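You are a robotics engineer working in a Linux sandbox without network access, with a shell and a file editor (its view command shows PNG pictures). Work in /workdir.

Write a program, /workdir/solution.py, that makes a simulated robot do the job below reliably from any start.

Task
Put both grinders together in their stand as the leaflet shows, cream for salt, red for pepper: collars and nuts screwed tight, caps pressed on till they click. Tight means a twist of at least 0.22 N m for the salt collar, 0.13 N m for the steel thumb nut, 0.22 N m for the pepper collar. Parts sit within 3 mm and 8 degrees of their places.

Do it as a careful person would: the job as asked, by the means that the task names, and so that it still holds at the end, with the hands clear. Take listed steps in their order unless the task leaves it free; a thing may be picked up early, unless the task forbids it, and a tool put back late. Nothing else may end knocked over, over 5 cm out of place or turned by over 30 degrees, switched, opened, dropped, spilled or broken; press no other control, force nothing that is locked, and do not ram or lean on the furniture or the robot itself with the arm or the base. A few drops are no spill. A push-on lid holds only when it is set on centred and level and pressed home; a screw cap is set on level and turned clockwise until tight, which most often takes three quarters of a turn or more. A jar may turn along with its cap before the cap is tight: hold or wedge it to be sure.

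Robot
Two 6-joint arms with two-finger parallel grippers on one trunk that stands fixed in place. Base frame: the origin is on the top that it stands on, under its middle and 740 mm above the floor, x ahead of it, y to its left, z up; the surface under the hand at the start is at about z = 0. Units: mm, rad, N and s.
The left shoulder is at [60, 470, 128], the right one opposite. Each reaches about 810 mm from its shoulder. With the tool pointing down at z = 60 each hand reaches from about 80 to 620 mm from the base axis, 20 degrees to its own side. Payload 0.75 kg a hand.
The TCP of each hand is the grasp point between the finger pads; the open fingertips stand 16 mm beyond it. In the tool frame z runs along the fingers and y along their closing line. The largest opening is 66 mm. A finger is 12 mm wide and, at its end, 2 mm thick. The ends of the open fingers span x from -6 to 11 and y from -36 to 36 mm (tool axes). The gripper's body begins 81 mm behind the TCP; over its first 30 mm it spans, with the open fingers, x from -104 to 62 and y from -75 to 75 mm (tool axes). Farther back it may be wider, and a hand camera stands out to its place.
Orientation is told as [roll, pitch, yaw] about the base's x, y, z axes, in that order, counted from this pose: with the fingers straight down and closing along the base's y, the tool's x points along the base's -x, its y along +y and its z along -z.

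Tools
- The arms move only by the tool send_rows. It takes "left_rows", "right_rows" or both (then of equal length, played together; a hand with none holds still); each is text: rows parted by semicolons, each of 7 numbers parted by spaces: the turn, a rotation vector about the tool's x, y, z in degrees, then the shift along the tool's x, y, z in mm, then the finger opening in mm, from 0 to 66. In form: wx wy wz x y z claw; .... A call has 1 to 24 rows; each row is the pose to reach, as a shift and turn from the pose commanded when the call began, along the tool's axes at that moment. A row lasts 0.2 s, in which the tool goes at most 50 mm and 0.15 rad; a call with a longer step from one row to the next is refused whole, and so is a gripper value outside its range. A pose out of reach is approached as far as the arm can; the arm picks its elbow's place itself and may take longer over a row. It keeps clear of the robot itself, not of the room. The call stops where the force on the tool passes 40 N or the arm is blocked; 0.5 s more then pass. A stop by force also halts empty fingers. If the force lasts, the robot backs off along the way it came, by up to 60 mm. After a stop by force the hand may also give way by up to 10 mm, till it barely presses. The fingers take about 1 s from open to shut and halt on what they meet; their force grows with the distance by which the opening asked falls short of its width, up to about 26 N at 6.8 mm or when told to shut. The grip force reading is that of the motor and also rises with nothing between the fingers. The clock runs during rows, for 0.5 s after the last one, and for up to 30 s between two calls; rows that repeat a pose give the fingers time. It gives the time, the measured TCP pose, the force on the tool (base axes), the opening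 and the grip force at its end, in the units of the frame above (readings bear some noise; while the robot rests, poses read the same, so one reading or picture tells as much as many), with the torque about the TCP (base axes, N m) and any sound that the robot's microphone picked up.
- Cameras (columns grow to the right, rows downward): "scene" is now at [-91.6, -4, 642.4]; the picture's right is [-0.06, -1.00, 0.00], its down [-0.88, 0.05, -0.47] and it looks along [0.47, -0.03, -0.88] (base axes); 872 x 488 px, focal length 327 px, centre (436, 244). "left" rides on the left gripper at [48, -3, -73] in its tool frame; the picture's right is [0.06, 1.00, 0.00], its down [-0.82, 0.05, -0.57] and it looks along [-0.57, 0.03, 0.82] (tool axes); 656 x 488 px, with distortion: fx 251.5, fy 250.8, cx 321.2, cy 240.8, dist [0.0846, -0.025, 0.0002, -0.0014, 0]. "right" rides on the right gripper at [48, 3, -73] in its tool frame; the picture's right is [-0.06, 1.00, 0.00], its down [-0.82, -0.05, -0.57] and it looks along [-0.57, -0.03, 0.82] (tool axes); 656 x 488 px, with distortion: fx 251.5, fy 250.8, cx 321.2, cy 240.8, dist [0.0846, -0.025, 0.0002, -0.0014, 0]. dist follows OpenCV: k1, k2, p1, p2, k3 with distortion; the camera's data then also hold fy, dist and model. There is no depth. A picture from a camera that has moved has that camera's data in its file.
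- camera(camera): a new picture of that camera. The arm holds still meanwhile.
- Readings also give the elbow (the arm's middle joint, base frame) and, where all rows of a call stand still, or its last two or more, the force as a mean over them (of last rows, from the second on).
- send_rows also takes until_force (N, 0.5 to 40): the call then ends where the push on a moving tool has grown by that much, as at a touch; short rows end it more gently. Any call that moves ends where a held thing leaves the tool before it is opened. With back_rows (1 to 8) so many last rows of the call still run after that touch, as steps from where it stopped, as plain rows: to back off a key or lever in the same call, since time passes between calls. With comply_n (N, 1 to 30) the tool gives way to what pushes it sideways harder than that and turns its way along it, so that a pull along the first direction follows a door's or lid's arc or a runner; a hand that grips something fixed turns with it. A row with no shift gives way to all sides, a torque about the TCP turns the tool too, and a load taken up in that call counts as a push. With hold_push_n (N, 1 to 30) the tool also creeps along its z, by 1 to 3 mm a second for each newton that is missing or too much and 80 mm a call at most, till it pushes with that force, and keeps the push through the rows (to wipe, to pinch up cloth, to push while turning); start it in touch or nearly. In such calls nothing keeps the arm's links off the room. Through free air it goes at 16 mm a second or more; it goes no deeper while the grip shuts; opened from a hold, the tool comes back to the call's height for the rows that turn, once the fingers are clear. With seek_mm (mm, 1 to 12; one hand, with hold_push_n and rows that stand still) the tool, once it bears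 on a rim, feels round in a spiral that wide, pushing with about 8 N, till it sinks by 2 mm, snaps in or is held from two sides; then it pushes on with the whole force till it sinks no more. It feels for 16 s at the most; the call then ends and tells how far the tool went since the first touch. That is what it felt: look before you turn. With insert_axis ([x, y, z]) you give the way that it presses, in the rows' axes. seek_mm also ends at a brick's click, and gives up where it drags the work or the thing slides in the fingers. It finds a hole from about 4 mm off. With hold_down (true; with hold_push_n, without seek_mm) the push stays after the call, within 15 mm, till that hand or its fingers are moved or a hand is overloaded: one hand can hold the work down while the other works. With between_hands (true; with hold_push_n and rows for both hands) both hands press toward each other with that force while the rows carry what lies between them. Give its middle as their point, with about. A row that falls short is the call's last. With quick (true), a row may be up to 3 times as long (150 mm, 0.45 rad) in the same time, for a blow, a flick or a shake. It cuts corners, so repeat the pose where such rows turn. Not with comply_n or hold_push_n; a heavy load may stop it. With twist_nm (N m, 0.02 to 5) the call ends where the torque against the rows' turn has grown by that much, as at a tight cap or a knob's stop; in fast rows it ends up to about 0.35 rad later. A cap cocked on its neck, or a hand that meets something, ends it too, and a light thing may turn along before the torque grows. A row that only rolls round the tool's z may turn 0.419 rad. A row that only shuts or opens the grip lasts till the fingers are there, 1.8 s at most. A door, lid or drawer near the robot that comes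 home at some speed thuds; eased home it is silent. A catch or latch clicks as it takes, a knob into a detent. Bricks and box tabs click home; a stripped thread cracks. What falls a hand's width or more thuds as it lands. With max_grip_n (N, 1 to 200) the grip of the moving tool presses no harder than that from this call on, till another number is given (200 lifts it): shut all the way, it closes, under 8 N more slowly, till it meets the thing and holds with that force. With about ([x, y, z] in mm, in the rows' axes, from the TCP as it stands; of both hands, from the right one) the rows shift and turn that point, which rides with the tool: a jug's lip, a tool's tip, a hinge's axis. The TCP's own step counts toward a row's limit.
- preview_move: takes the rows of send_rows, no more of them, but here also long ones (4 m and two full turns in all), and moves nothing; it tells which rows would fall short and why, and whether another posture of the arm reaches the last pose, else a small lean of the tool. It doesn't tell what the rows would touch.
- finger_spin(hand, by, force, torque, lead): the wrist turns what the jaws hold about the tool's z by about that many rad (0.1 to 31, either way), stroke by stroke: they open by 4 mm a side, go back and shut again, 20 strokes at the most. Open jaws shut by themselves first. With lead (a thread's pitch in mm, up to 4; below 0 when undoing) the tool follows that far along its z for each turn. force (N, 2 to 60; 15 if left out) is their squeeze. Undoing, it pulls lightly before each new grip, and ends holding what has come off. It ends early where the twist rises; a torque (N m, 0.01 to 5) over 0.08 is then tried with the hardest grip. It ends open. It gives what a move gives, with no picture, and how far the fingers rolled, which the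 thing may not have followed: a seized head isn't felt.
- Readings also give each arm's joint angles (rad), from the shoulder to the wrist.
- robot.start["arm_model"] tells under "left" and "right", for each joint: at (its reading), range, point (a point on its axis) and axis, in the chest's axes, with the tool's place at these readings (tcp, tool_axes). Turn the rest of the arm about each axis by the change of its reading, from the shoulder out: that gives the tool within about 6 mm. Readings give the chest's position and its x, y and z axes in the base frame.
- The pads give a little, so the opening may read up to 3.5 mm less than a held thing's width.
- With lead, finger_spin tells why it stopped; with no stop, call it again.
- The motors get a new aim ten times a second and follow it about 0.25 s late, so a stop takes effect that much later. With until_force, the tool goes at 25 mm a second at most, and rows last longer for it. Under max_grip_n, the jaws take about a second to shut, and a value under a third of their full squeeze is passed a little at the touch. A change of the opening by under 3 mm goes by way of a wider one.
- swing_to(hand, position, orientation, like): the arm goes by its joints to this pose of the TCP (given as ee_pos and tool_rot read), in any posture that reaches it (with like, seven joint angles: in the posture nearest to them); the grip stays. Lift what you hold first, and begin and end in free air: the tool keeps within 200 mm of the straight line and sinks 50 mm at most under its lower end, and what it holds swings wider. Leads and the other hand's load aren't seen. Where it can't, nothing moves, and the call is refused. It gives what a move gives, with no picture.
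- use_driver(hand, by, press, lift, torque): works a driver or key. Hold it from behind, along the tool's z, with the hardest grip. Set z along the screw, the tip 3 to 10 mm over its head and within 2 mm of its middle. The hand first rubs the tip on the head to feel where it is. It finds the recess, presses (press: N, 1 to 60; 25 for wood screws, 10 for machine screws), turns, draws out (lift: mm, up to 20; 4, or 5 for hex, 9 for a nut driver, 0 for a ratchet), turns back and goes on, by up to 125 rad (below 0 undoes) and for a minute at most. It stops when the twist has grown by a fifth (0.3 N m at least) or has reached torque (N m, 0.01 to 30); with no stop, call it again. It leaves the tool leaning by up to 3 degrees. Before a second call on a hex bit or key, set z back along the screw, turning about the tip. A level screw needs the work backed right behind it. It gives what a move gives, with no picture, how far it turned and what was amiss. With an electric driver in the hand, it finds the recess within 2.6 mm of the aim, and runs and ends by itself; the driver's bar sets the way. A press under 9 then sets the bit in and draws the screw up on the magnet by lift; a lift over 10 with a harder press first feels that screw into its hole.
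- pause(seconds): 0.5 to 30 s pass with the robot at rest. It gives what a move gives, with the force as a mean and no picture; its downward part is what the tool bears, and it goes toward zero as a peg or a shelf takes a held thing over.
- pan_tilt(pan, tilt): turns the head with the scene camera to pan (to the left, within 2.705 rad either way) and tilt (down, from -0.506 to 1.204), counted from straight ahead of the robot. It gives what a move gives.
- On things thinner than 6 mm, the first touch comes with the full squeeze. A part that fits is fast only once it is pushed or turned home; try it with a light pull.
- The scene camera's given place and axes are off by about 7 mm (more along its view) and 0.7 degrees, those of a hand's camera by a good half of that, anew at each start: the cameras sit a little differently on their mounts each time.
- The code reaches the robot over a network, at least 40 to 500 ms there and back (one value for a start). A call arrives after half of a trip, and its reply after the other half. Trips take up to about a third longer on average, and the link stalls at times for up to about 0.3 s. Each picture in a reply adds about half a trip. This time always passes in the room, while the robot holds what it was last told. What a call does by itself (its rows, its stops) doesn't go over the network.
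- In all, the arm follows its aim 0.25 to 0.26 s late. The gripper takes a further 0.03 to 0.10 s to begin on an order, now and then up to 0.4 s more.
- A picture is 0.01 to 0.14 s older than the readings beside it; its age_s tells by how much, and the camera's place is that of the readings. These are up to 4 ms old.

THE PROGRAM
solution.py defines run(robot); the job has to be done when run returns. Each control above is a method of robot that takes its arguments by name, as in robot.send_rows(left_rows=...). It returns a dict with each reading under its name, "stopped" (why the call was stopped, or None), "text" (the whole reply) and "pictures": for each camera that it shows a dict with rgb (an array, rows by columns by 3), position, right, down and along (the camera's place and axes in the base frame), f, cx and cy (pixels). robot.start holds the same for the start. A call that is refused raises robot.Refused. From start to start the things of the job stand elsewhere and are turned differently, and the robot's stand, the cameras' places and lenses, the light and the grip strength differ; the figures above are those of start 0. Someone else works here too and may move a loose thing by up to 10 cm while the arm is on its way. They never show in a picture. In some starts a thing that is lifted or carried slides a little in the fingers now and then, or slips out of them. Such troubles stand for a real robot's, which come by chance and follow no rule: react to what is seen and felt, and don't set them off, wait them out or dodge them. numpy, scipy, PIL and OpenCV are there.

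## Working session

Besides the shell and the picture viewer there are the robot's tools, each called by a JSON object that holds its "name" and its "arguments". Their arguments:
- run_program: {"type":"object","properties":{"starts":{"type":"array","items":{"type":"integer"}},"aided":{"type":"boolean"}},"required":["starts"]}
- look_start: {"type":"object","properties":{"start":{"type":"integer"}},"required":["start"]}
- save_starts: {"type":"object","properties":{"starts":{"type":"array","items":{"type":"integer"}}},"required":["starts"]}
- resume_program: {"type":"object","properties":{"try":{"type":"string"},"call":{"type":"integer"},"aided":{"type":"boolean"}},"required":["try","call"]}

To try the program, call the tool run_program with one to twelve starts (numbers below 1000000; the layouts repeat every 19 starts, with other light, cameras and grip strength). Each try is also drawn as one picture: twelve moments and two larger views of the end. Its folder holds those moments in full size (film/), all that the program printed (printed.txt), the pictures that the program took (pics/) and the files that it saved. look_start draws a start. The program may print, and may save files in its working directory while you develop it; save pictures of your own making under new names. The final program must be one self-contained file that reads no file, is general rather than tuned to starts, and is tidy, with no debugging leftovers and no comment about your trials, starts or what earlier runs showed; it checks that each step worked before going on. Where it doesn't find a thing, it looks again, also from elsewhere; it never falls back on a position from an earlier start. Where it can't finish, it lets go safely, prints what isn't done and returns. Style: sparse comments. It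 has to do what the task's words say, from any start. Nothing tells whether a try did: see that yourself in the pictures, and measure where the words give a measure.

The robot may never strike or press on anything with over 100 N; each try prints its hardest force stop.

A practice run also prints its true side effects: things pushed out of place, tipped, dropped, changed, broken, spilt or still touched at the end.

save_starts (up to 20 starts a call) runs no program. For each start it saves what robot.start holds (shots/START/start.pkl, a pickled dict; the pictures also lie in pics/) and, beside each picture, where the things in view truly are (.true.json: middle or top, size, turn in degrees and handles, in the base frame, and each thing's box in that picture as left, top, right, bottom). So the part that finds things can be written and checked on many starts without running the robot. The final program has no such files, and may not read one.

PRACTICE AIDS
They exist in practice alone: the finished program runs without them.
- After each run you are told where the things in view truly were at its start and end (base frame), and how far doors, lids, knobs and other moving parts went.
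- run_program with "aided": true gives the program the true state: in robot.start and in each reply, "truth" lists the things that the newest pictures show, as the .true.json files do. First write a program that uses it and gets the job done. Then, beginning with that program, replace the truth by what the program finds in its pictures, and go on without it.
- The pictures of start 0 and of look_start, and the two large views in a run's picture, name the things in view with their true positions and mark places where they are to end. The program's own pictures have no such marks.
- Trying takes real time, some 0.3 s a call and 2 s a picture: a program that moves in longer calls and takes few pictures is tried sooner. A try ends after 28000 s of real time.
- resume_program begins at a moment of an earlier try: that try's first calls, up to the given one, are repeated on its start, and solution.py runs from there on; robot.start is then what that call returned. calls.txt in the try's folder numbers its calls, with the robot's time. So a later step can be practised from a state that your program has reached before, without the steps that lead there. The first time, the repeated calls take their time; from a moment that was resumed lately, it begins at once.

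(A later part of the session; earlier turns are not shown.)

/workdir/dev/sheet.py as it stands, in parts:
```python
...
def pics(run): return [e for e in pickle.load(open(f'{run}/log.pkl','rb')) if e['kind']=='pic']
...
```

```bash
cd /workdir; ls; ls dev runs; cat dev/lib0.py; cat dev/v0.py
```

```text
dev
pics
runs
shots
solution.py
start0
dev:
ba.py
ba2.py
e1.py
e2.py
fing.py
fing2.py
fric.py
geo.py
kin.py
kin2.py
lib0.py
poses0.pkl
poses1.pkl
poses2.pkl
sheet.py
v0.py

runs:
002_start1
003_start2
004_start9
005_start1
005_start17
005_start9
import numpy as np, cv2, pickle, time
from scipy.spatial.transform import Rotation as Rot
np.set_printoptions(precision=2,suppress=True,linewidth=160)
R0=np.diag([-1.,1,-1])
def rpy(R): return Rot.from_matrix(R@R0).as_euler('xyz')
def mat(r): return Rot.from_euler('xyz',r).as_matrix()@R0
LOG=[]
class Arm:
    def __init__(s,robot,name):
        s.robot=robot; s.name=name; s.take(robot.start); s.open=66.; s.cp=s.p.copy(); s.cR=s.R.copy()
    def take(s,r):
        n=s.name; s.r=r; s.p=np.array(r[n+'_ee_pos']); s.R=mat(r[n+'_tool_rot']); s.q=np.array(r[n+'_joint angles']); s.f=np.array(r[n+'_ft_force']); s.w=r[n+'_grip_width']
        return r
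    def log(s,kind,r,**k):
        LOG.append(dict(kind=kind,hand=s.name,cp=s.cp.copy(),cR=s.cR.copy(),r={a:b for a,b in r.items() if a!='pictures'},**k))
    def rows(s,rows,**k):
        txt='; '.join(' '.join(f'{v:.3f}' for v in r) for r in rows)
        r=s.robot.send_rows(**{s.name+'_rows':txt},**k)
        s.cp=s.cp+s.cR@np.array(rows[-1][3:6]); s.cR=s.cR@Rot.from_rotvec(np.radians(rows[-1][:3])).as_matrix()
        s.take(r); s.log('rows',r,rows=rows,opts=k)
        if r['stopped']: print('STOP',r['stopped'])
        return r
    def cmd(s,p,R,step=40,hold=0,**k):
        while True:
            d=s.cR.T@(np.array(p)-s.cp); w=Rot.from_matrix(s.cR.T@R).as_rotvec()
            n=int(max(1,np.ceil(np.linalg.norm(d)/step),np.ceil(np.linalg.norm(w)/0.14)))
            rows=[list(np.degrees(w)*i/n)+list(d*i/n)+[s.open] for i in range(1,min(n,24-hold)+1)]
            r=s.rows(rows+rows[-1:]*hold,**k)
            if n<=24-hold or r['stopped']: return r
    def goto(s,p,R,it=1,**k):
        r=s.cmd(s.cp+np.array(p)-s.p,R@s.R.T@s.cR,**k)
        for i in range(it): r=s.cmd(s.cp+np.array(p)-s.p,R@s.R.T@s.cR)
        return r
    def swing(s,p,R,**k):
        r=s.robot.swing_to(hand=s.name,position=list(map(float,p)),orientation=rpy(R).tolist(),**k); s.cp=np.array(p,float); s.cR=R; s.take(r); s.log('swing',r); return r
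    def pic(s,tag='',cam=None):
        r=s.robot.camera(camera=cam or s.name); p=r['pictures'][cam or s.name]
        LOG.append(dict(kind='pic',tag=tag,hand=s.name,cam=cam or s.name,pic=p,p=s.p.copy(),R=s.R.copy(),q=s.q.copy(),w=s.w,truth=r.get('truth')))
        return p
def save(): pickle.dump(LOG,open('log.pkl','wb'))
import numpy as np, cv2, pickle, sys
from scipy.spatial.transform import Rotation as Rot
np.set_printoptions(precision=2,suppress=True,linewidth=170)
R0=np.diag([-1.,1,-1])
def rpy(R): return Rot.from_matrix(R@R0).as_euler('xyz')
def mat(r): return Rot.from_euler('xyz',r).as_matrix()@R0
def rv(w): return Rot.from_rotvec(w).as_matrix()
def logr(R): return Rot.from_matrix(R).as_rotvec()
class View:
    def __init__(s,pic):
        s.rgb=pic['rgb']; s.img=cv2.GaussianBlur(pic['rgb'].astype(np.float32),(0,0),0.6)
        s.R=Rot.from_matrix(np.c_[pic['right'],pic['down'],pic['along']]).as_matrix(); s.t=np.array(pic['position'],float)
        s.K=np.array([[pic['f'],0,pic['cx']],[0,pic.get('fy',pic['f']),pic['cy']],[0,0,1]]); s.dist=np.array(pic.get('dist',np.zeros(5)),float)
        s.mask=np.zeros(s.rgb.shape[:2],np.uint8)
    def pix(s,c):
        z=np.maximum(c[...,2],1.); x=c[...,0]/z; y=c[...,1]/z; r2=x*x+y*y
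        k1,k2,p1,p2,k3=s.dist; rr=np.minimum(r2,2.8); d=1+rr*(k1+rr*(k2+rr*k3))
        return np.stack([s.K[0,0]*(x*d+2*p1*x*y+p2*(rr+2*x*x))+s.K[0,2],s.K[1,1]*(y*d+p1*(rr+2*y*y)+2*p2*x*y)+s.K[1,2]],-1)
    def project(s,P): return s.pix((P-s.t)@s.R)
    def ray(s,uv):
        n=cv2.undistortPointsIter(np.array(uv,float).reshape(-1,1,2),s.K,s.dist,None,None,(3,30,1e-6)).reshape(-1,2)
        return np.c_[n,np.ones(len(n))]@s.R.T
    def free(s,uv,m=4):
        h,w=s.mask.shape; ok=(uv[...,0]>m)&(uv[...,0]<w-1-m)&(uv[...,1]>m)&(uv[...,1]<h-1-m)
        return ok&(s.mask[np.clip(uv[...,1],0,h-1).astype(int),np.clip(uv[...,0],0,w-1).astype(int)]==0)
    def sample(s,uv,img=None):
        uv=uv.astype(np.float32); return cv2.remap(s.img if img is None else img,uv[...,0],uv[...,1],cv2.INTER_LINEAR,borderMode=cv2.BORDER_REPLICATE)
    def edges(s,P,T,reach):
        uv=s.project(P); t=s.project(P+0.05*T)-uv; t/=np.linalg.norm(t,axis=1)[:,None]+1e-9; n=np.c_[t[:,1],-t[:,0]]
        o=np.arange(-reach-1.5,reach+1.6,0.5); base=uv[:,None]+o[:,None]*n[:,None]
        prof=sum(s.sample(base+k*t[:,None]) for k in (-1.2,0,1.2))/3
        g=np.linalg.norm(prof[:,4:]-prof[:,:-4],axis=2)/2; o=o[2:-2]
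        peak=(g[:,1:-1]>=g[:,:-2])&(g[:,1:-1]>g[:,2:])
        k=np.argmax(peak*g[:,1:-1]*np.exp(-.5*(o[1:-1]/(0.7*reach))**2),1)+1; i=np.arange(len(k))
        a,b,c=g[i,k-1],g[i,k],g[i,k+1]
        off=o[k]+np.clip(0.25*(a-c)/np.minimum(a-2*b+c,-1e-6),-.5,.5)
        J=np.stack([((s.project(P+0.05*e)-uv)*n).sum(1)/0.05 for e in np.eye(3)],1)
        return off,b*peak.any(1),J,uv,n
def hidden(P,eye,solids):
    hid=np.zeros(len(P),bool); D=eye-P
    for pos,ax,ri,ro,z0,z1 in solids:
        Q=P-pos; qz=Q@ax; dz=D@ax; dz=np.where(abs(dz)<1e-6,1e-6,dz); Qr=Q-qz[:,None]*ax; Dr=D-dz[:,None]*ax
        ta,tb=(z0+.4-qz)/dz,(z1-.4-qz)/dz; t0=np.maximum(np.minimum(ta,tb),0); t1=np.minimum(np.maximum(ta,tb),1)
        a=(Dr*Dr).sum(1)+1e-9; b=(Qr*Dr).sum(1); c=(Qr*Qr).sum(1); f=lambda t:(a*t+2*b)*t+c
        hid|=(t1>t0)&(f(np.clip(-b/a,t0,t1))<(ro-.4)**2)&(np.maximum(f(t0),f(t1))>(ri+.4*(ri>0))**2)
    return hid
```

```bash
cd /workdir; cat dev/geo.py; cat dev/kin.py; cat dev/kin2.py; cat dev/fing2.py; cat dev/sheet.py
```

```text
from v0 import *
from sheet import *
NOM={'left':(np.array([48,-3,-73.]),Rot.from_matrix([[0.058,-0.8167,-0.5742],[0.9983,0.0475,0.0334],[-0.0001,-0.5751,0.8181]]).as_matrix()),
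'right':(np.array([48,3,-72.3]),Rot.from_matrix([[-0.0608,-0.8166,-0.574],[0.9981,-0.0498,-0.0349],[0,-0.575,0.8181]]).as_matrix())}
MOUNT={(9,'left'):[-3.53,-1.54,-1.16,-0.02,0.06,-0.09],(9,'right'):[-1.52,3.52,3.13,-0.05,-0.15,0.23],(1,'left'):[0.23,-1.7,5.42,-0.09,-0.16,-0.14],(1,'right'):[1.1,-0.36,3.67,0.14,-0.19,-0.12],(17,'left'):[-3.8,0.35,1.08,-0.1,0.15,0.07],(17,'right'):[-2.66,-1.23,6.29,-0.11,-0.38,-0.24]}
F=np.array([[8.16,0.23,17.52],[-1.79,-0.14,16.47],[-24.4,6.24,-44.53],[17.95,24.97,-34.6]])
Z=np.array([0,0,1.])
def fmask(v,mt,mR,w):
    for s in (-1,1):
        G=np.array([F[0],F[1],F[2],[-26,8,-56],[0,60,-70],[28,60,-42],[28,22,-42],F[3]])*[1,s,1]+[0,s*w/2,0]
        P=np.concatenate([np.linspace(a,b,8) for a,b in zip(G,np.roll(G,-1,0))])
        uv=v.pix((P-mt)@mR); m=np.zeros_like(v.mask); cv2.fillPoly(m,[uv.round().astype(np.int32)],1); v.mask|=cv2.dilate(m,np.ones((9,9),np.uint8))
    v.mask[380:]=1
# circles (r,z), silhouettes (r,z0,z1), solids
SH=dict(
jar=dict(c=[[26,0],[26,61],[16.5,78],[14,78]],s=[[26,2,59],[16.5,63,77]],o=[[0,26,0,61],[0,16.5,61,78]]),
collar=dict(c=[[25.3,0],[25.3,16],[20,20],[15.3,20],[2.75,61]],s=[[25.3,1,15],[2.75,25,60]],o=[[0,25.3,0,16],[15.3,20,16,20],[0,2.75,16,61]]),
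head=dict(c=[[25.2,0],[25.2,30.5],[16.5,34.5],[14.5,34.5],[3.4,30.5]],s=[[25.2,2,29]],o=[[3.4,25.2,0,30.5],[14.5,16.5,30.5,34.5]]),
seal=dict(c=[[23.5,0],[23.5,4],[17.5,4],[17.5,0]],s=[],o=[[17.5,23.5,0,4]]),
cap=dict(c=[[20,0],[20,20],[18.5,22]],s=[[20,2,19]],o=[[0,20,0,20],[0,18.5,20,22]]),
ring=dict(c=[[14.5,0],[14.5,13],[9,13]],s=[[14.5,2,12]],o=[[9,14.5,0,13]]),
cone=dict(c=[[8,14],[3.4,14]],s=[[8,7,13]],o=[[3.4,8,0,14]]),
nut=dict(c=[[10.3,0],[10.3,11],[3.4,11]],s=[[10.3,2,10]],o=[[3.4,10.3,0,11]]),
washer=dict(c=[[8.5,0],[8.5,4],[3.4,4]],s=[],o=[[3.4,8.5,0,4]]),
spring=dict(c=[[5.5,0],[5.5,10],[4,10]],s=[[5.5,2,9]],o=[[4,5.5,0,10]]),
well=dict(c=[[34,12],[34,30],[27.5,30],[27.5,12]],s=[[34,14,29]],o=[[27.5,34,12,30]]))
LAY=dict(jar=(250,318,4),collar=(250,240,4),head=(250,162,4),seal=(155,318,11),cap=(165,240,4),ring=(140,160,4),cone=(102,200,4),nut=(65,318,4),washer=(65,240,11),spring=(65,160,4))
STAND={9:(200,-4,-1),1:(204,-29,11),17:(233,-36,1)}
def scene(r):
    B=[]
    for k,(x,y,z) in LAY.items(): B+=[(k,np.array([x,y,z],float)),(k,np.array([x,-40-y,z],float))]
    x,y,a=STAND[r]
    for s in (1,-1): B.append(('well',np.array([x,y,0])+rv([0,0,np.radians(a)])@[12,s*50,0]))
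    return B
def contour(v,B):
    out=[]
    for bi,(k,pos) in enumerate(B):
        dist=np.linalg.norm(pos-v.t)
        if dist>420 or (pos-v.t)@v.R[:,2]<30: continue
        for ci,(r,z) in enumerate(SH[k]['c']):
            n=int(np.clip(2*np.pi*r*251/dist/4,8,60)); a=np.arange(n)*2*np.pi/n; U=np.c_[np.cos(a),np.sin(a),0*a]
            out.append((pos+r*U+z*Z,np.cross(Z,U),U,np.tile([bi,ci],(n,1))))
        for si,(r,z0,z1) in enumerate(SH[k]['s']):
            e=(v.t-pos)[:2]; d=np.linalg.norm(e)
            if d<r*1.3: continue
            n=int(np.clip((z1-z0)*251/dist*d/dist/4,2,20))
            for sg in (-1,1):
                a=np.arctan2(e[1],e[0])+sg*np.arccos(r/d); U=np.tile([np.cos(a),np.sin(a),0],(n,1))
                out.append((pos+r*U+np.linspace(z0,z1,n)[:,None]*Z,np.tile(Z,(n,1)),U,np.tile([bi,10+si],(n,1))))
    P,T,U,I=[np.concatenate(x) for x in zip(*out)]
    ok=v.free(v.project(P))&(((P-v.t)@v.R[:,2])>20); P,T,U,I=P[ok],T[ok],U[ok],I[ok]
    ok=~hidden(P,v.t,[(pos,Z,*o) for k,pos in B for o in SH[k]['o']])
    return P[ok],T[ok],U[ok],I[ok]
def load(r,tags=('tray','stand','side','shaft','open66')):
    V=[]
    for e in pics(f'runs/005_start{r}'):
        if e['tag'] not in tags: continue
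        v=View(e['pic']); v.e=e; v.h=h=e['cam']; v.run=r; d=np.array(MOUNT[r,h]); v.mt=NOM[h][0]+d[:3]; v.mR=NOM[h][1]
        fmask(v,v.mt,rv(np.radians(d[3:]))@v.mR,e['w']); v.t0=v.t.copy(); v.R0=v.R.copy(); v.t=v.t+e['R']@d[:3]; V.append(v)
    return V
def coarse(v,B):
    P,T,U,I=contour(v,B); k=np.linspace(0,len(P)-1,min(len(P),250)).astype(int); P,T=P[k],T[k]
    im=cv2.GaussianBlur(v.img,(0,0),1.5); R,t=v.R,v.t; best=(-1,)
    uv=v.project(P); tt=v.project(P+.05*T)-uv; tt/=np.linalg.norm(tt,axis=1)[:,None]; n=np.c_[tt[:,1],-tt[:,0]]
    D=np.stack(np.meshgrid(np.arange(-24,25,2.),np.arange(-24,25,2.),[-14,-7,0,7]),-1).reshape(-1,3)
    for yaw in (-.06,-.03,0,.03,.06):
        Q=(P-t)@rv([0,0,yaw])+t; uv=v.project(Q[None]-D[:,None])
        sc=np.minimum(np.linalg.norm(v.sample(uv+2*n,im)-v.sample(uv-2*n,im),axis=2),40).mean(1)
        if sc.max()>best[0]: best=(sc.max(),yaw,D[sc.argmax()])
    v.R=rv([0,0,best[1]])@R; v.t=t+v.R@R.T@best[2]
def refine(v,B,reaches=(7,6,5,4,3,3,2,2,1.5)):
    for reach in reaches:
        P,T,U,I=contour(v,B); off,g,J,uv,n=v.edges(P,T,reach); A=np.c_[-J,-np.cross(P-v.t,J)]; x=np.zeros(6)
        for i in range(3):
            wt=np.minimum(g/8,1)/(1+((off-A@x)/(reach/3))**2); H=A.T@(A*wt[:,None])+np.diag([.01]*3+[400]*3); x=np.linalg.solve(H,A.T@(wt*off))
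        v.t=v.t+x[:3]; v.R=rv(x[3:])@v.R
    v.q=np.mean((abs(off)<.7)&(g>3)); v.C=np.linalg.inv(H)*.25
def draw(v,B,s=2):
    im=cv2.resize(v.rgb,None,fx=s,fy=s,interpolation=cv2.INTER_CUBIC)
    for u in v.project(contour(v,B)[0]): cv2.circle(im,tuple(((u+.5)*s).astype(int)),1,(0,255,0),-1)
    return im
if __name__=='__main__':
    V=[]
    for r in (9,1,17):
        B=scene(r)
        for v in load(r):
            coarse(v,B); refine(v,B); V.append(v)
            if r==9: print(v.h,v.e['tag'],round(v.q,2),v.t-v.t0-v.e['R']@(v.mt-NOM[v.h][0]),np.degrees(logr(v.R@v.R0.T)),np.sqrt(np.diag(v.C))*[1,1,1,57,57,57])
    pickle.dump([(v.t,v.R,v.q) for v in V],open('dev/poses0.pkl','wb'))
    sheet([draw(V[i],scene(9),1.5)[:480] for i in (0,3,26,31,40,62)],'pics/a.png',2)
from geo import *
def chain(m,q):
    R=np.eye(3); t=np.zeros(3); A=[];Pt=[]
    for j in (0,1,3,4,5,6):
        a=np.array(m['axis'][j]); a=a/np.linalg.norm(a); p=np.array(m['point'][j])+[0,0,128]
        A.append(R@a); Pt.append(R@p+t); Rj=rv(a*(q[j]-m['at'][j])); t=t+R@(p-Rj@p); R=R@Rj
    return np.array(A),np.array(Pt),R@(np.array(m['tcp'])+[0,0,128])+t,R@Rot.from_matrix(np.array(m['tool_axes']).T).as_matrix()
if __name__=='__main__':
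  V=[v for r in (9,1,17) for v in load(r)]
  poses,SH1,B=pickle.load(open('dev/poses1.pkl','rb'))
  for v,(t,R,q) in zip(V,poses): v.t,v.R,v.q=t,R,q
  for r in (9,17):
    M=pickle.load(open(f'shots/{r}/start.pkl','rb'))['arm_model']
    log=pickle.load(open(f'runs/005_start{r}/log.pkl','rb'))
    for h in ('left','right'):
        print(r,h)
        for v in V:
            if v.run!=r or v.h!=h or v.q<.7: continue
            e=v.e; A,Pt,p,R=chain(M[h],e['q'])
            Rt=v.R@v.mR.T; pt=v.t-Rt@v.mt
            Rc=v.R0@v.mR.T; pc=v.t0-Rc@NOM[h][0]
            Jm=np.r_[np.cross(A,p-Pt).T,A.T]
            dq=np.linalg.solve(Jm,np.r_[pt-p,logr(Rt@R.T)])
            print(e['q'][[0,1,3,4,5,6]],'ee-fk',e['p']-p,'cam-fk',pc-p,np.degrees(logr(Rc@R.T)),'dq',np.degrees(dq))
from kin import *
def grav(A,Pt,p):
    # gravity moments (N m) of rough link masses
    ms=[(1,(Pt[1]+Pt[2])/2,0.8),(2,(Pt[2]+Pt[4])/2,0.7),(4,Pt[4]*.55+p*.45,0.9)]
    return np.array([sum(m*9.81e-3*np.cross(c-Pt[j],-Z)@A[j] for k,c,m in ms if k>=j or k==4) for j in range(6)])
def design(v,M):
    A,Pt,p,R=chain(M,v.e['q']); tau=grav(A,Pt,p); c=v.t0
    Jm=np.r_[np.cross(A,c-Pt).T,A.T]
    return np.c_[Jm,Jm[:,1:5]*tau[1:5],np.r_[np.zeros((3,3)),R],np.r_[R,np.zeros((3,3))],np.r_[np.eye(3),np.zeros((3,3))]],p,R,tau
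PRI=np.r_[[.03]*6,[.01,.01,.03,.03],[.005]*3,[.7]*3,[.5]*3]
def fit(W,M,base='cam',pri=PRI):
    H=np.diag(1/pri**2); b=np.zeros(len(pri)); L=[]
    for v in W:
        D,p,R,tau=design(v,M)
        if base=='cam': t0,R0_=v.t0+v.e['R']@(v.mt-NOM[v.h][0]),v.R0
        elif base=='fk': t0,R0_=p+R@v.mt,R@v.mR
        else: t0,R0_=v.e['p']+v.e['R']@v.mt,v.e['R']@v.mR
        y=np.r_[v.t-t0,logr(v.R@R0_.T)]; r=v.R[:,2]*0+(-Z*v.t[2]*.95+v.R[:,2]*[60,60,0]); S=np.eye(6); S[:3,3:]=np.cross(np.eye(3),r).T
        S=np.diag([1/.4]*3+[1/.004]*3)@S; L.append((S@D,S@y,v,D,t0,R0_))
    x=np.zeros(len(pri))
    for it in range(6):
        Hh=H.copy(); bb=b.copy()
        for D,y,v,*_ in L:
            w=(v.q>.7)/(1+(np.sum((y-D@x)**2)/12 if it else 0)); Hh+=w*D.T@D; bb+=w*D.T@y
        x=np.linalg.solve(Hh,bb)
    for D,y,v,D0,t0,R0_ in L: d=D0@x; v.pt=t0+d[:3]; v.pR=rv(d[3:])@R0_
    return x,np.array([(y-D@x)*np.r_[[.4]*3,[.23]*3] for D,y,v,*_ in L if v.q>.7])
if __name__=='__main__':
  V=[v for r in (9,1,17) for v in load(r)]
  poses,SH1,B=pickle.load(open(sys.argv[1],'rb'))[:3]
  for v,(t,R,q) in zip(V,poses): v.t,v.R,v.q=t,R,q
  for r in (9,1,17):
    M=pickle.load(open(f'shots/{r}/start.pkl','rb'))['arm_model']
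    for h in ('left','right'):
        W=[v for v in V if v.run==r and v.h==h]
        for base in ('fk','ee','cam'):
            x,res=fit(W,M[h],base); print(r,h,base,np.median(abs(res),0)*1.48,np.degrees(x[:13]) if base=='cam' else '',x[13:] if base=='cam' else '')
from v0 import *
from sheet import *
import scipy.sparse as sp
NOM={'left':(np.array([48,-3,-73.]),Rot.from_matrix([[0.058,-0.8167,-0.5742],[0.9983,0.0475,0.0334],[-0.0001,-0.5751,0.8181]]).as_matrix()),
'right':(np.array([48,3,-72.3]),Rot.from_matrix([[-0.0608,-0.8166,-0.574],[0.9981,-0.0498,-0.0349],[0,-0.575,0.8181]]).as_matrix())}
cams=[]
for r in (9,1,17):
    P=pics(f'runs/005_start{r}')
    for h in NOM: cams.append(dict(h=h,ims=[(View(e['pic']),e['w']) for e in P if e['cam']==h and e['tag'] in('open66','open45','open25','open10')],d=np.zeros(6)))
for s in range(19):
    d=pickle.load(open(f'shots/{s}/start.pkl','rb'))
    for h in NOM: cams.append(dict(h=h,ims=[(View(d['pictures'][h]),66.)],d=np.zeros(6)))
F=np.array([[8.,0,16],[-.5,0,14.5],[-17,2,-45],[16,24,-25]])  # A B C D
v=cams[0]['ims'][0][0]; v.t,v.R=NOM['left']; v.t=v.t+[-4.2,-1.75,-1.3]
def tri(o):
    from scipy.optimize import least_squares
    return least_squares(lambda X:np.ravel([v.project(np.array([X[0],s*(X[1]+w/2),X[2]]))-[a,b] for w,s,a,b in o]),[0,3,-20.]).x
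F[2]=tri([(66,-1,157,400),(66,1,486,410),(25,-1,243,400),(25,1,404,404)])
F[3]=tri([(66,-1,20,215),(66,1,632,247),(45.1,-1,85,219),(45.1,1,571,244),(25,-1,151,222),(25,1,512,241)]); print(F)
def pts(w):
    out=[]
    for s in (-1,1):
        G=F*[1,s,1]+[0,s*w/2,0]
        for a,b,ts in ((0,1,np.linspace(.2,.8,8)),(1,2,np.linspace(.05,.9,30)),(0,3,np.linspace(.05,.85,20))):
            for t in ts:
                W=np.zeros((4,3)); W[a]=(1-t)*np.array([1,s,1]); W[b]=t*np.array([1,s,1])
                out.append((G[a]*(1-t)+G[b]*t,(G[b]-G[a])/np.linalg.norm(G[b]-G[a]),W))
    return [np.array(x) for x in zip(*out)]
def setv(c,v): v.t=NOM[c['h']][0]+c['d'][:3]; v.R=rv(c['d'][3:])@NOM[c['h']][1]
for c in cams:
    v,w=c['ims'][0]; P,T,W=pts(w); setv(c,v); best=(-1e9,0)
    g=np.log(v.img.sum(2)+30)
    uv=v.project(P); t=v.project(P+.05*T)-uv; t/=np.linalg.norm(t,axis=1)[:,None]; n=np.c_[t[:,1],-t[:,0]]
    sg=np.tile(np.r_[np.ones(38),-np.ones(20)],2)*np.repeat([1,-1],58)
    D=np.stack(np.meshgrid(*[np.arange(-9,9.1,.75)]*3),-1).reshape(-1,3)
    U=v.project(P[None]-D[:,None]); sc=(np.clip((v.sample(U+1.5*n,g)-v.sample(U-1.5*n,g))*sg,-.3,.3)).mean(1)
    c['d'][:3]=D[sc.argmax()]
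for reach in (4,3,2,2,1.5,1.5,1.5):
    N=12+6*len(cams); H=np.zeros((N,N)); b=np.zeros(N); allr=[]
    for i,c in enumerate(cams):
        for v,w in c['ims']:
            setv(c,v); P,T,W=pts(w); off,g,J,uv,n=v.edges(P,T,reach)
            A=np.zeros((len(P),N)); A[:,:12]=(W*J[:,None]).reshape(-1,12); A[:,12+6*i:15+6*i]=-J; A[:,15+6*i:18+6*i]=-np.cross(P-v.t,J)
            wt=np.minimum(g/6,1)/(1+(off/(reach/4))**2)*v.free(uv)/.5**2; H+=A.T@(A*wt[:,None]); b+=A.T@(wt*off); allr+=list(off)
        pr=np.r_[[1/2.5**2]*3,[1/.005**2]*3]; k=slice(12+6*i,18+6*i); H[k,k]+=np.diag(pr); b[k]-=pr*c['d']
    pr=np.ones(12)*.01; pr[[8,11]]=100; H[:12,:12]+=np.diag(pr)
    x=np.linalg.solve(H,b); F+=x[:12].reshape(4,3)
    for i,c in enumerate(cams): c['d']+=x[12+6*i:18+6*i]
    print(reach,np.median(np.abs(allr)),F.ravel())
D=np.array([c['d'] for c in cams]); D[:,3:]*=57.3
print(D[:6]); print(D[6::2].mean(0),D[6::2].std(0),D[7::2].mean(0),D[7::2].std(0)); print(D[6+18:6+20],D[8:10],D[40:42])
ims=[]
for c,k in ((cams[0],0),(cams[0],3),(cams[3],1),(cams[20],0)):
    v,w=c['ims'][k]; im=cv2.resize(v.rgb,None,fx=1.5,fy=1.5)
    for u in v.project(pts(w)[0]): cv2.circle(im,tuple(((u+.5)*1.5).astype(int)),1,(0,255,0),-1)
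    ims.append(im[150:])
sheet(ims,'pics/a.png',2)
P=pics('runs/005_start9')
for e in P[1:10]: print(e['p'],e['pic']['position'],e['R'].T@(e['pic']['position']-e['p']))
import pickle,sys,cv2,numpy as np
def sheet(ims,out,cols=3,labels=None):
    h,w=ims[0].shape[:2]; rows=(len(ims)+cols-1)//cols
    W=np.zeros((rows*h,cols*w,3),np.uint8)
    for i,im in enumerate(ims):
        im=np.ascontiguousarray(im).copy()
        if labels: cv2.putText(im,str(labels[i]),(4,16),0,0.5,(0,0,0),3); cv2.putText(im,str(labels[i]),(4,16),0,0.5,(255,255,0),1)
        W[i//cols*h:i//cols*h+im.shape[0],i%cols*w:i%cols*w+im.shape[1]]=im[:h,:w]
    cv2.imwrite(out,W[...,::-1])
def pics(run): return [e for e in pickle.load(open(f'{run}/log.pkl','rb')) if e['kind']=='pic']
def zoom(im,x0,y0,x1,y1,s,gamma=1.0,grid=0):
    c=cv2.resize(im[y0:y1,x0:x1],None,fx=s,fy=s,interpolation=cv2.INTER_CUBIC)
    c=(255*(c/255.)**gamma).astype(np.uint8)
    if grid:
        for x in range(-(-x0//grid)*grid,x1,grid):
            u=int((x-x0+.5)*s); c[::4,u]=(0,255,255); cv2.putText(c,str(x),(u+2,c.shape[0]-4),0,0.4,(0,255,0),1)
        for y in range(-(-y0//grid)*grid,y1,grid):
            v=int((y-y0+.5)*s); c[v,::4]=(0,255,255); cv2.putText(c,str(y),(2,v-2),0,0.4,(0,255,0),1)
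    return c
```

View /workdir/start0/pics/000_scene.png

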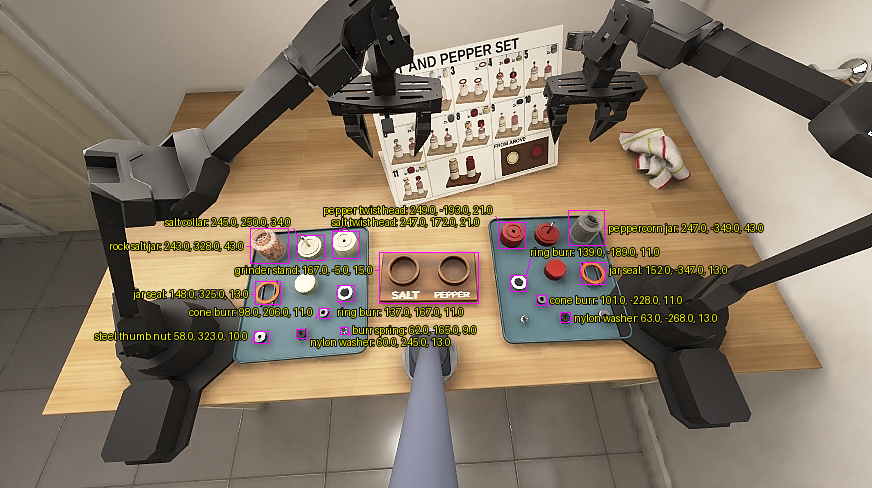

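```bash
cd /workdir; cat dev/e2.py; cat dev/ba2.py; cat dev/fric.py; python3 - <<'E'
import sys; sys.path.insert(0,'dev')
from sheet import *
P=pics('runs/005_start9')
print([(i,e['cam'][0],e['tag']) for i,e in enumerate(P)])
E
```

```text
def run(robot):
    L,Rr=Arm(robot,'left'),Arm(robot,'right')
    rng=np.random.default_rng(1)
    try:
        L.swing([250,280,230],mat([0,0,0]))
        Rr.swing([250,-280,230],mat([0,0,0]))
        L.pic('scene','scene')
        for A,s,y0 in ((L,1,240),(Rr,-1,-280)):
            A.goto([200,y0,150],mat([0,0,0]))
            for o in (66,45,25,10,0):
                A.open=o; A.cmd(A.cp,A.cR); A.pic(f'open{o}')
            A.open=66
            for i in range(22):
                p=np.array([rng.uniform(110,240),y0-s*rng.uniform(-10,110),rng.uniform(125,190)])
                base=np.arctan2(p[1]-s*470,p[0]-60)
                yaw=base*rng.uniform(-0.3,1.2) if i%2 else rng.uniform(-1,1)
                R=mat([rng.uniform(-.3,.3)*(i%3==0),rng.uniform(-.3,.3)*(i%3==0),yaw])
                A.goto(p,R,it=0); A.pic('tray')
            for i in range(8):
                p=np.array([rng.uniform(150,230),s*rng.uniform(-40,80),rng.uniform(90,190)])
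                A.goto([A.p[0],A.p[1],170],A.R,it=0)
                A.goto(p+[0,0,0],mat([0,0,-s*rng.uniform(0,1.5)]),it=0); A.pic('stand')
            A.goto([A.p[0],A.p[1],170],A.R,it=0)
            # side views
            for p,pitch,yaw in (([175,y0+s*40,55],-0.5,0),([180,y0-s*40,55],-0.5,0)):
                A.goto([p[0],p[1],170],mat([0,pitch,yaw]),it=0)
                A.goto(p,mat([0,pitch,yaw]),it=0); A.pic('side')
                A.goto([p[0],p[1],170],mat([0,pitch,yaw]),it=0)
            A.goto([250,y0,170],mat([0,0,-s*0.3]),it=1)
            A.goto([250,y0,55],mat([0,0,-s*0.3]),it=0);A.pic('shaft')
            A.goto([250,y0,230],mat([0,0,0]),it=0)
    finally: save()
from kin2 import *
V=[v for r in (9,1,17) for v in load(r)]
poses,SH1,B=pickle.load(open('dev/poses1.pkl','rb')); SH.update(SH1)
SH['seal']=dict(c=[[24.3,0.3],[24.5,3.5],[18,3.5],[18.2,0.1]],s=[],o=[[18,24.3,0,3.5]])
SH['washer']=dict(c=[[8.9,0.2],[8.9,4],[3.6,4]],s=[],o=[[3.6,8.9,0,4]])
SH['spring']=dict(c=[[5.6,0.5],[5.6,9.7],[4,9.7]],s=[[5.7,2,9]],o=[[4,5.6,0,9.7]])
SH['well']=dict(c=[[33,12],[33,30],[27,30],[27,12]],s=[[33,14,29]],o=[[27,33,12,30]])
for k in ('collar','head','cap','ring','cone','nut'):
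    c=SH[k]['c']
SH['collar']['o']=[[0,25.3,0,16],[16.2,20.5,16,20.3],[0,2.8,16,61]]; SH['ring']['o']=[[9,15,0,12.6]]; SH['cap']['o']=[[0,20.5,0,20],[0,18.7,20,22.3]]; SH['cone']['o']=[[3.6,8.6,0,13.5]]; SH['nut']['o']=[[3.2,10.4,0,10.2]]; SH['jar']['o']=[[0,26,0,60],[0,16.8,60,78]]
for v,(t,R,q) in zip(V,poses): v.t,v.R,v.q=t,R,q
M={r:pickle.load(open(f'shots/{r}/start.pkl','rb'))['arm_model'] for r in B}
def kinfit(show=False):
  for r in B:
    for h in ('left','right'):
        W=[v for v in V if v.run==r and v.h==h]
        for base in (('fk','ee','cam') if show else ('cam',)):
            x,res=fit(W,M[r][h],base)
            if show: print(r,h,base,np.median(abs(res),0)*1.48,np.degrees(x[:13]) if base=='cam' else '',x[13:] if base=='cam' else '')
kinfit()
for v in V:
    if v.q<.72: v.t,v.R=v.pt.copy(),v.pR.copy()
for r in B:
    B[r]=scene(r); x,y,a=STAND[r]
    for i,s in enumerate((1,-1)): B[r][20+i]=('well',np.array([x,y,0])+rv([0,0,np.radians(a)])@[8,s*52,0])
idx={}
def ix(k): return idx.setdefault(k,len(idx))
for k in SH:
    for ci in range(len(SH[k]['c'])): ix((k,ci,'r')); ix((k,ci,'z'))
    for si in range(len(SH[k]['s'])): ix((k,10+si,'r'))
for r in B:
    for bi in range(22): ix((r,bi,0)); ix((r,bi,1))
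cidx={(r,h):[ix(('cam',r,h,j)) for j in range(4)] for r in B for h in NOM}
NS=len(idx); N=NS+6*len(V); tot=np.zeros(N)
for it,reach in enumerate((5,4,4,3,3,3,2.5,2.5,2,2,2,1.5,1.5,1.5,1.5,1.5)):
    H=np.zeros((N,N)); b=np.zeros(N); allr=[]
    for i,v in enumerate(V):
        Bs=B[v.run]; P,T,U,I=contour(v,Bs); off,g,J,uv,n=v.edges(P,T,reach)
        A=np.zeros((len(P),NS+6)); A[:,NS:]=np.c_[-J,-np.cross(P-v.t,J)]
        e=uv-v.K[:2,2]; A[:,cidx[v.run,v.h]]=np.c_[(e*n).sum(1)/251,n,(e*n).sum(1)*(e*e).sum(1)/251**2*.005]
        for (bi,ci) in set(map(tuple,I)):
            s=(I[:,0]==bi)&(I[:,1]==ci); k=Bs[bi][0]
            A[s,idx[k,ci,'r']]=(J[s]*U[s]).sum(1)
            if ci<10: A[s,idx[k,ci,'z']]=J[s,2]
            A[s,idx[v.run,bi,0]]=J[s,0]; A[s,idx[v.run,bi,1]]=J[s,1]
        wt=np.minimum(g/8,1)/(1+(off/(reach/3))**2)/.5**2; k=np.r_[:NS,NS+6*i:NS+6*i+6]
        H[np.ix_(k,k)]+=A.T@(A*wt[:,None]); b[k]+=A.T@(wt*off); v.q=np.mean(abs(off)<.7); allr+=list(off)
        pr=np.r_[[1/1.**2]*3,[1/.005**2]*3]; k=k[-6:]; H[k,k]+=pr; b[k]+=pr*np.r_[v.pt-v.t,logr(v.pR@v.R.T)]
    for k,j in idx.items():
        pr=(1/.1**2 if k[1]<20 else 1/5**2) if isinstance(k[0],int) else 1/.3**2 if k[0]!='cam' else 1/2**2
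        H[j,j]+=pr; b[j]-=pr*tot[j]
    x=np.linalg.solve(H,b); tot+=x
    for i,v in enumerate(V):
        d=x[NS+6*i:][:6]; v.t=v.t+d[:3]; v.R=rv(d[3:])@v.R; c=x[cidx[v.run,v.h]]; v.K[0,0]+=c[0]; v.K[1,1]+=c[0]; v.K[:2,2]+=c[1:3]; v.dist[0]+=c[3]*.005
    for k,j in idx.items():
        if k[0]=='cam': pass
        elif isinstance(k[0],int): B[k[0]][k[1]][1][k[2]]+=x[j]
        elif k[1]<10: SH[k[0]]['c'][k[1]][k[2]=='z']+=x[j]
        else: SH[k[0]]['s'][k[1]-10][0]+=x[j]
    print(it,round(np.median(np.abs(allr)),3),end=' ',flush=True); kinfit()
    if it in (3,7):
        for v in V:
            if v.q<.65: v.t,v.R=v.pt.copy(),v.pR.copy()
print()
for k in cidx: print(k,tot[cidx[k]])
for k in SH: print(k,np.round(SH[k]['c'],2).tolist(),np.round(SH[k]['s'],2).tolist())
for r in B:
    x,y,a=STAND[r]; print([rv([0,0,-np.radians(a)])@(B[r][20+i][1]-[x,y,0]) for i in (0,1)],np.linalg.norm(B[r][20][1]-B[r][21][1]))
pickle.dump(([(v.t,v.R,v.q) for v in V],SH,B),open('dev/poses2.pkl','wb'))
print(np.round([v.q for v in V],2)); kinfit(True)
sheet([draw(V[i],B[9],1.5)[:480] for i in (0,3,26,31,40,62)],'pics/a.png',2)
from kin2 import *
J6=[0,1,3,4,5,6]
def ik(M,q,p,R):
    q=np.array(q,float)
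    for i in range(5):
        A,Pt,p0,R0_=chain(M,q); q[J6]+=np.linalg.solve(np.r_[np.cross(A,p0-Pt).T,A.T],np.r_[p-p0,logr(R@R0_.T)])
    return q[J6]
if __name__=='__main__':
  run,s,lo,hi=sys.argv[1],int(sys.argv[2]),int(sys.argv[3]),int(sys.argv[4])
  M=pickle.load(open(f'shots/{s}/start.pkl','rb'))['arm_model']
  log=[e for e in pickle.load(open(f'{run}/log.pkl','rb')) if e['kind']!='pic']; last=None
  np.set_printoptions(precision=1,formatter={'float':lambda x:f'{x:6.1f}'})
  for e in log[lo:hi]:
    h=e['hand']; r=e['r']; q=np.array(r[h+'_joint angles']); qc=ik(M[h],q,e['cp'],e['cR']); qe=ik(M[h],q,np.array(r[h+'_ee_pos']),mat(r[h+'_tool_rot']))
    A,Pt,p,R=chain(M[h],q)
    if last is not None: print(h[0],r['time'],'dcmd',(qc-last)*1e3,'err',(q[J6]-qc)*1e3,'ee',(qe-q[J6])*1e3,grav(A,Pt,p)[1:3])
    last=qc
[(0, 's', 'scene'), (1, 'l', 'open66'), (2, 'l', 'open45'), (3, 'l', 'open25'), (4, 'l', 'open10'), (5, 'l', 'open0'), (6, 'l', 'tray'), (7, 'l', 'tray'), (8, 'l', 'tray'), (9, 'l', 'tray'), (10, 'l', 'tray'), (11, 'l', 'tray'), (12, 'l', 'tray'), (13, 'l', 'tray'), (14, 'l', 'tray'), (15, 'l', 'tray'), (16, 'l', 'tray'), (17, 'l', 'tray'), (18, 'l', 'tray'), (19, 'l', 'tray'), (20, 'l', 'tray'), (21, 'l', 'tray'), (22, 'l', 'tray'), (23, 'l', 'tray'), (24, 'l', 'tray'), (25, 'l', 'tray'), (26, 'l', 'tray'), (27, 'l', 'tray'), (28, 'l', 'stand'), (29, 'l', 'stand'), (30, 'l', 'stand'), (31, 'l', 'stand'), (32, 'l', 'stand'), (33, 'l', 'stand'), (34, 'l', 'stand'), (35, 'l', 'stand'), (36, 'l', 'side'), (37, 'l', 'side'), (38, 'l', 'shaft'), (39, 'r', 'open66'), (40, 'r', 'open45'), (41, 'r', 'open25'), (42, 'r', 'open10'), (43, 'r', 'open0'), (44, 'r', 'tray'), (45, 'r', 'tray'), (46, 'r', 'tray'), (47, 'r', 'tray'), (48, 'r', 'tray'), (49, 'r', 'tray'), (50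, 'r', 'tray'), (51, 'r', 'tray'), (52, 'r', 'tray'), (53, 'r', 'tray'), (54, 'r', 'tray'), (55, 'r', 'tray'), (56, 'r', 'tray'), (57, 'r', 'tray'), (58, 'r', 'tray'), (59, 'r', 'tray'), (60, 'r', 'tray'), (61, 'r', 'tray'), (62, 'r', 'tray'), (63, 'r', 'tray'), (64, 'r', 'tray'), (65, 'r', 'tray'), (66, 'r', 'stand'), (67, 'r', 'stand'), (68, 'r', 'stand'), (69, 'r', 'stand'), (70, 'r', 'stand'), (71, 'r', 'stand'), (72, 'r', 'stand'), (73, 'r', 'stand'), (74, 'r', 'side'), (75, 'r', 'side'), (76, 'r', 'shaft')]
```

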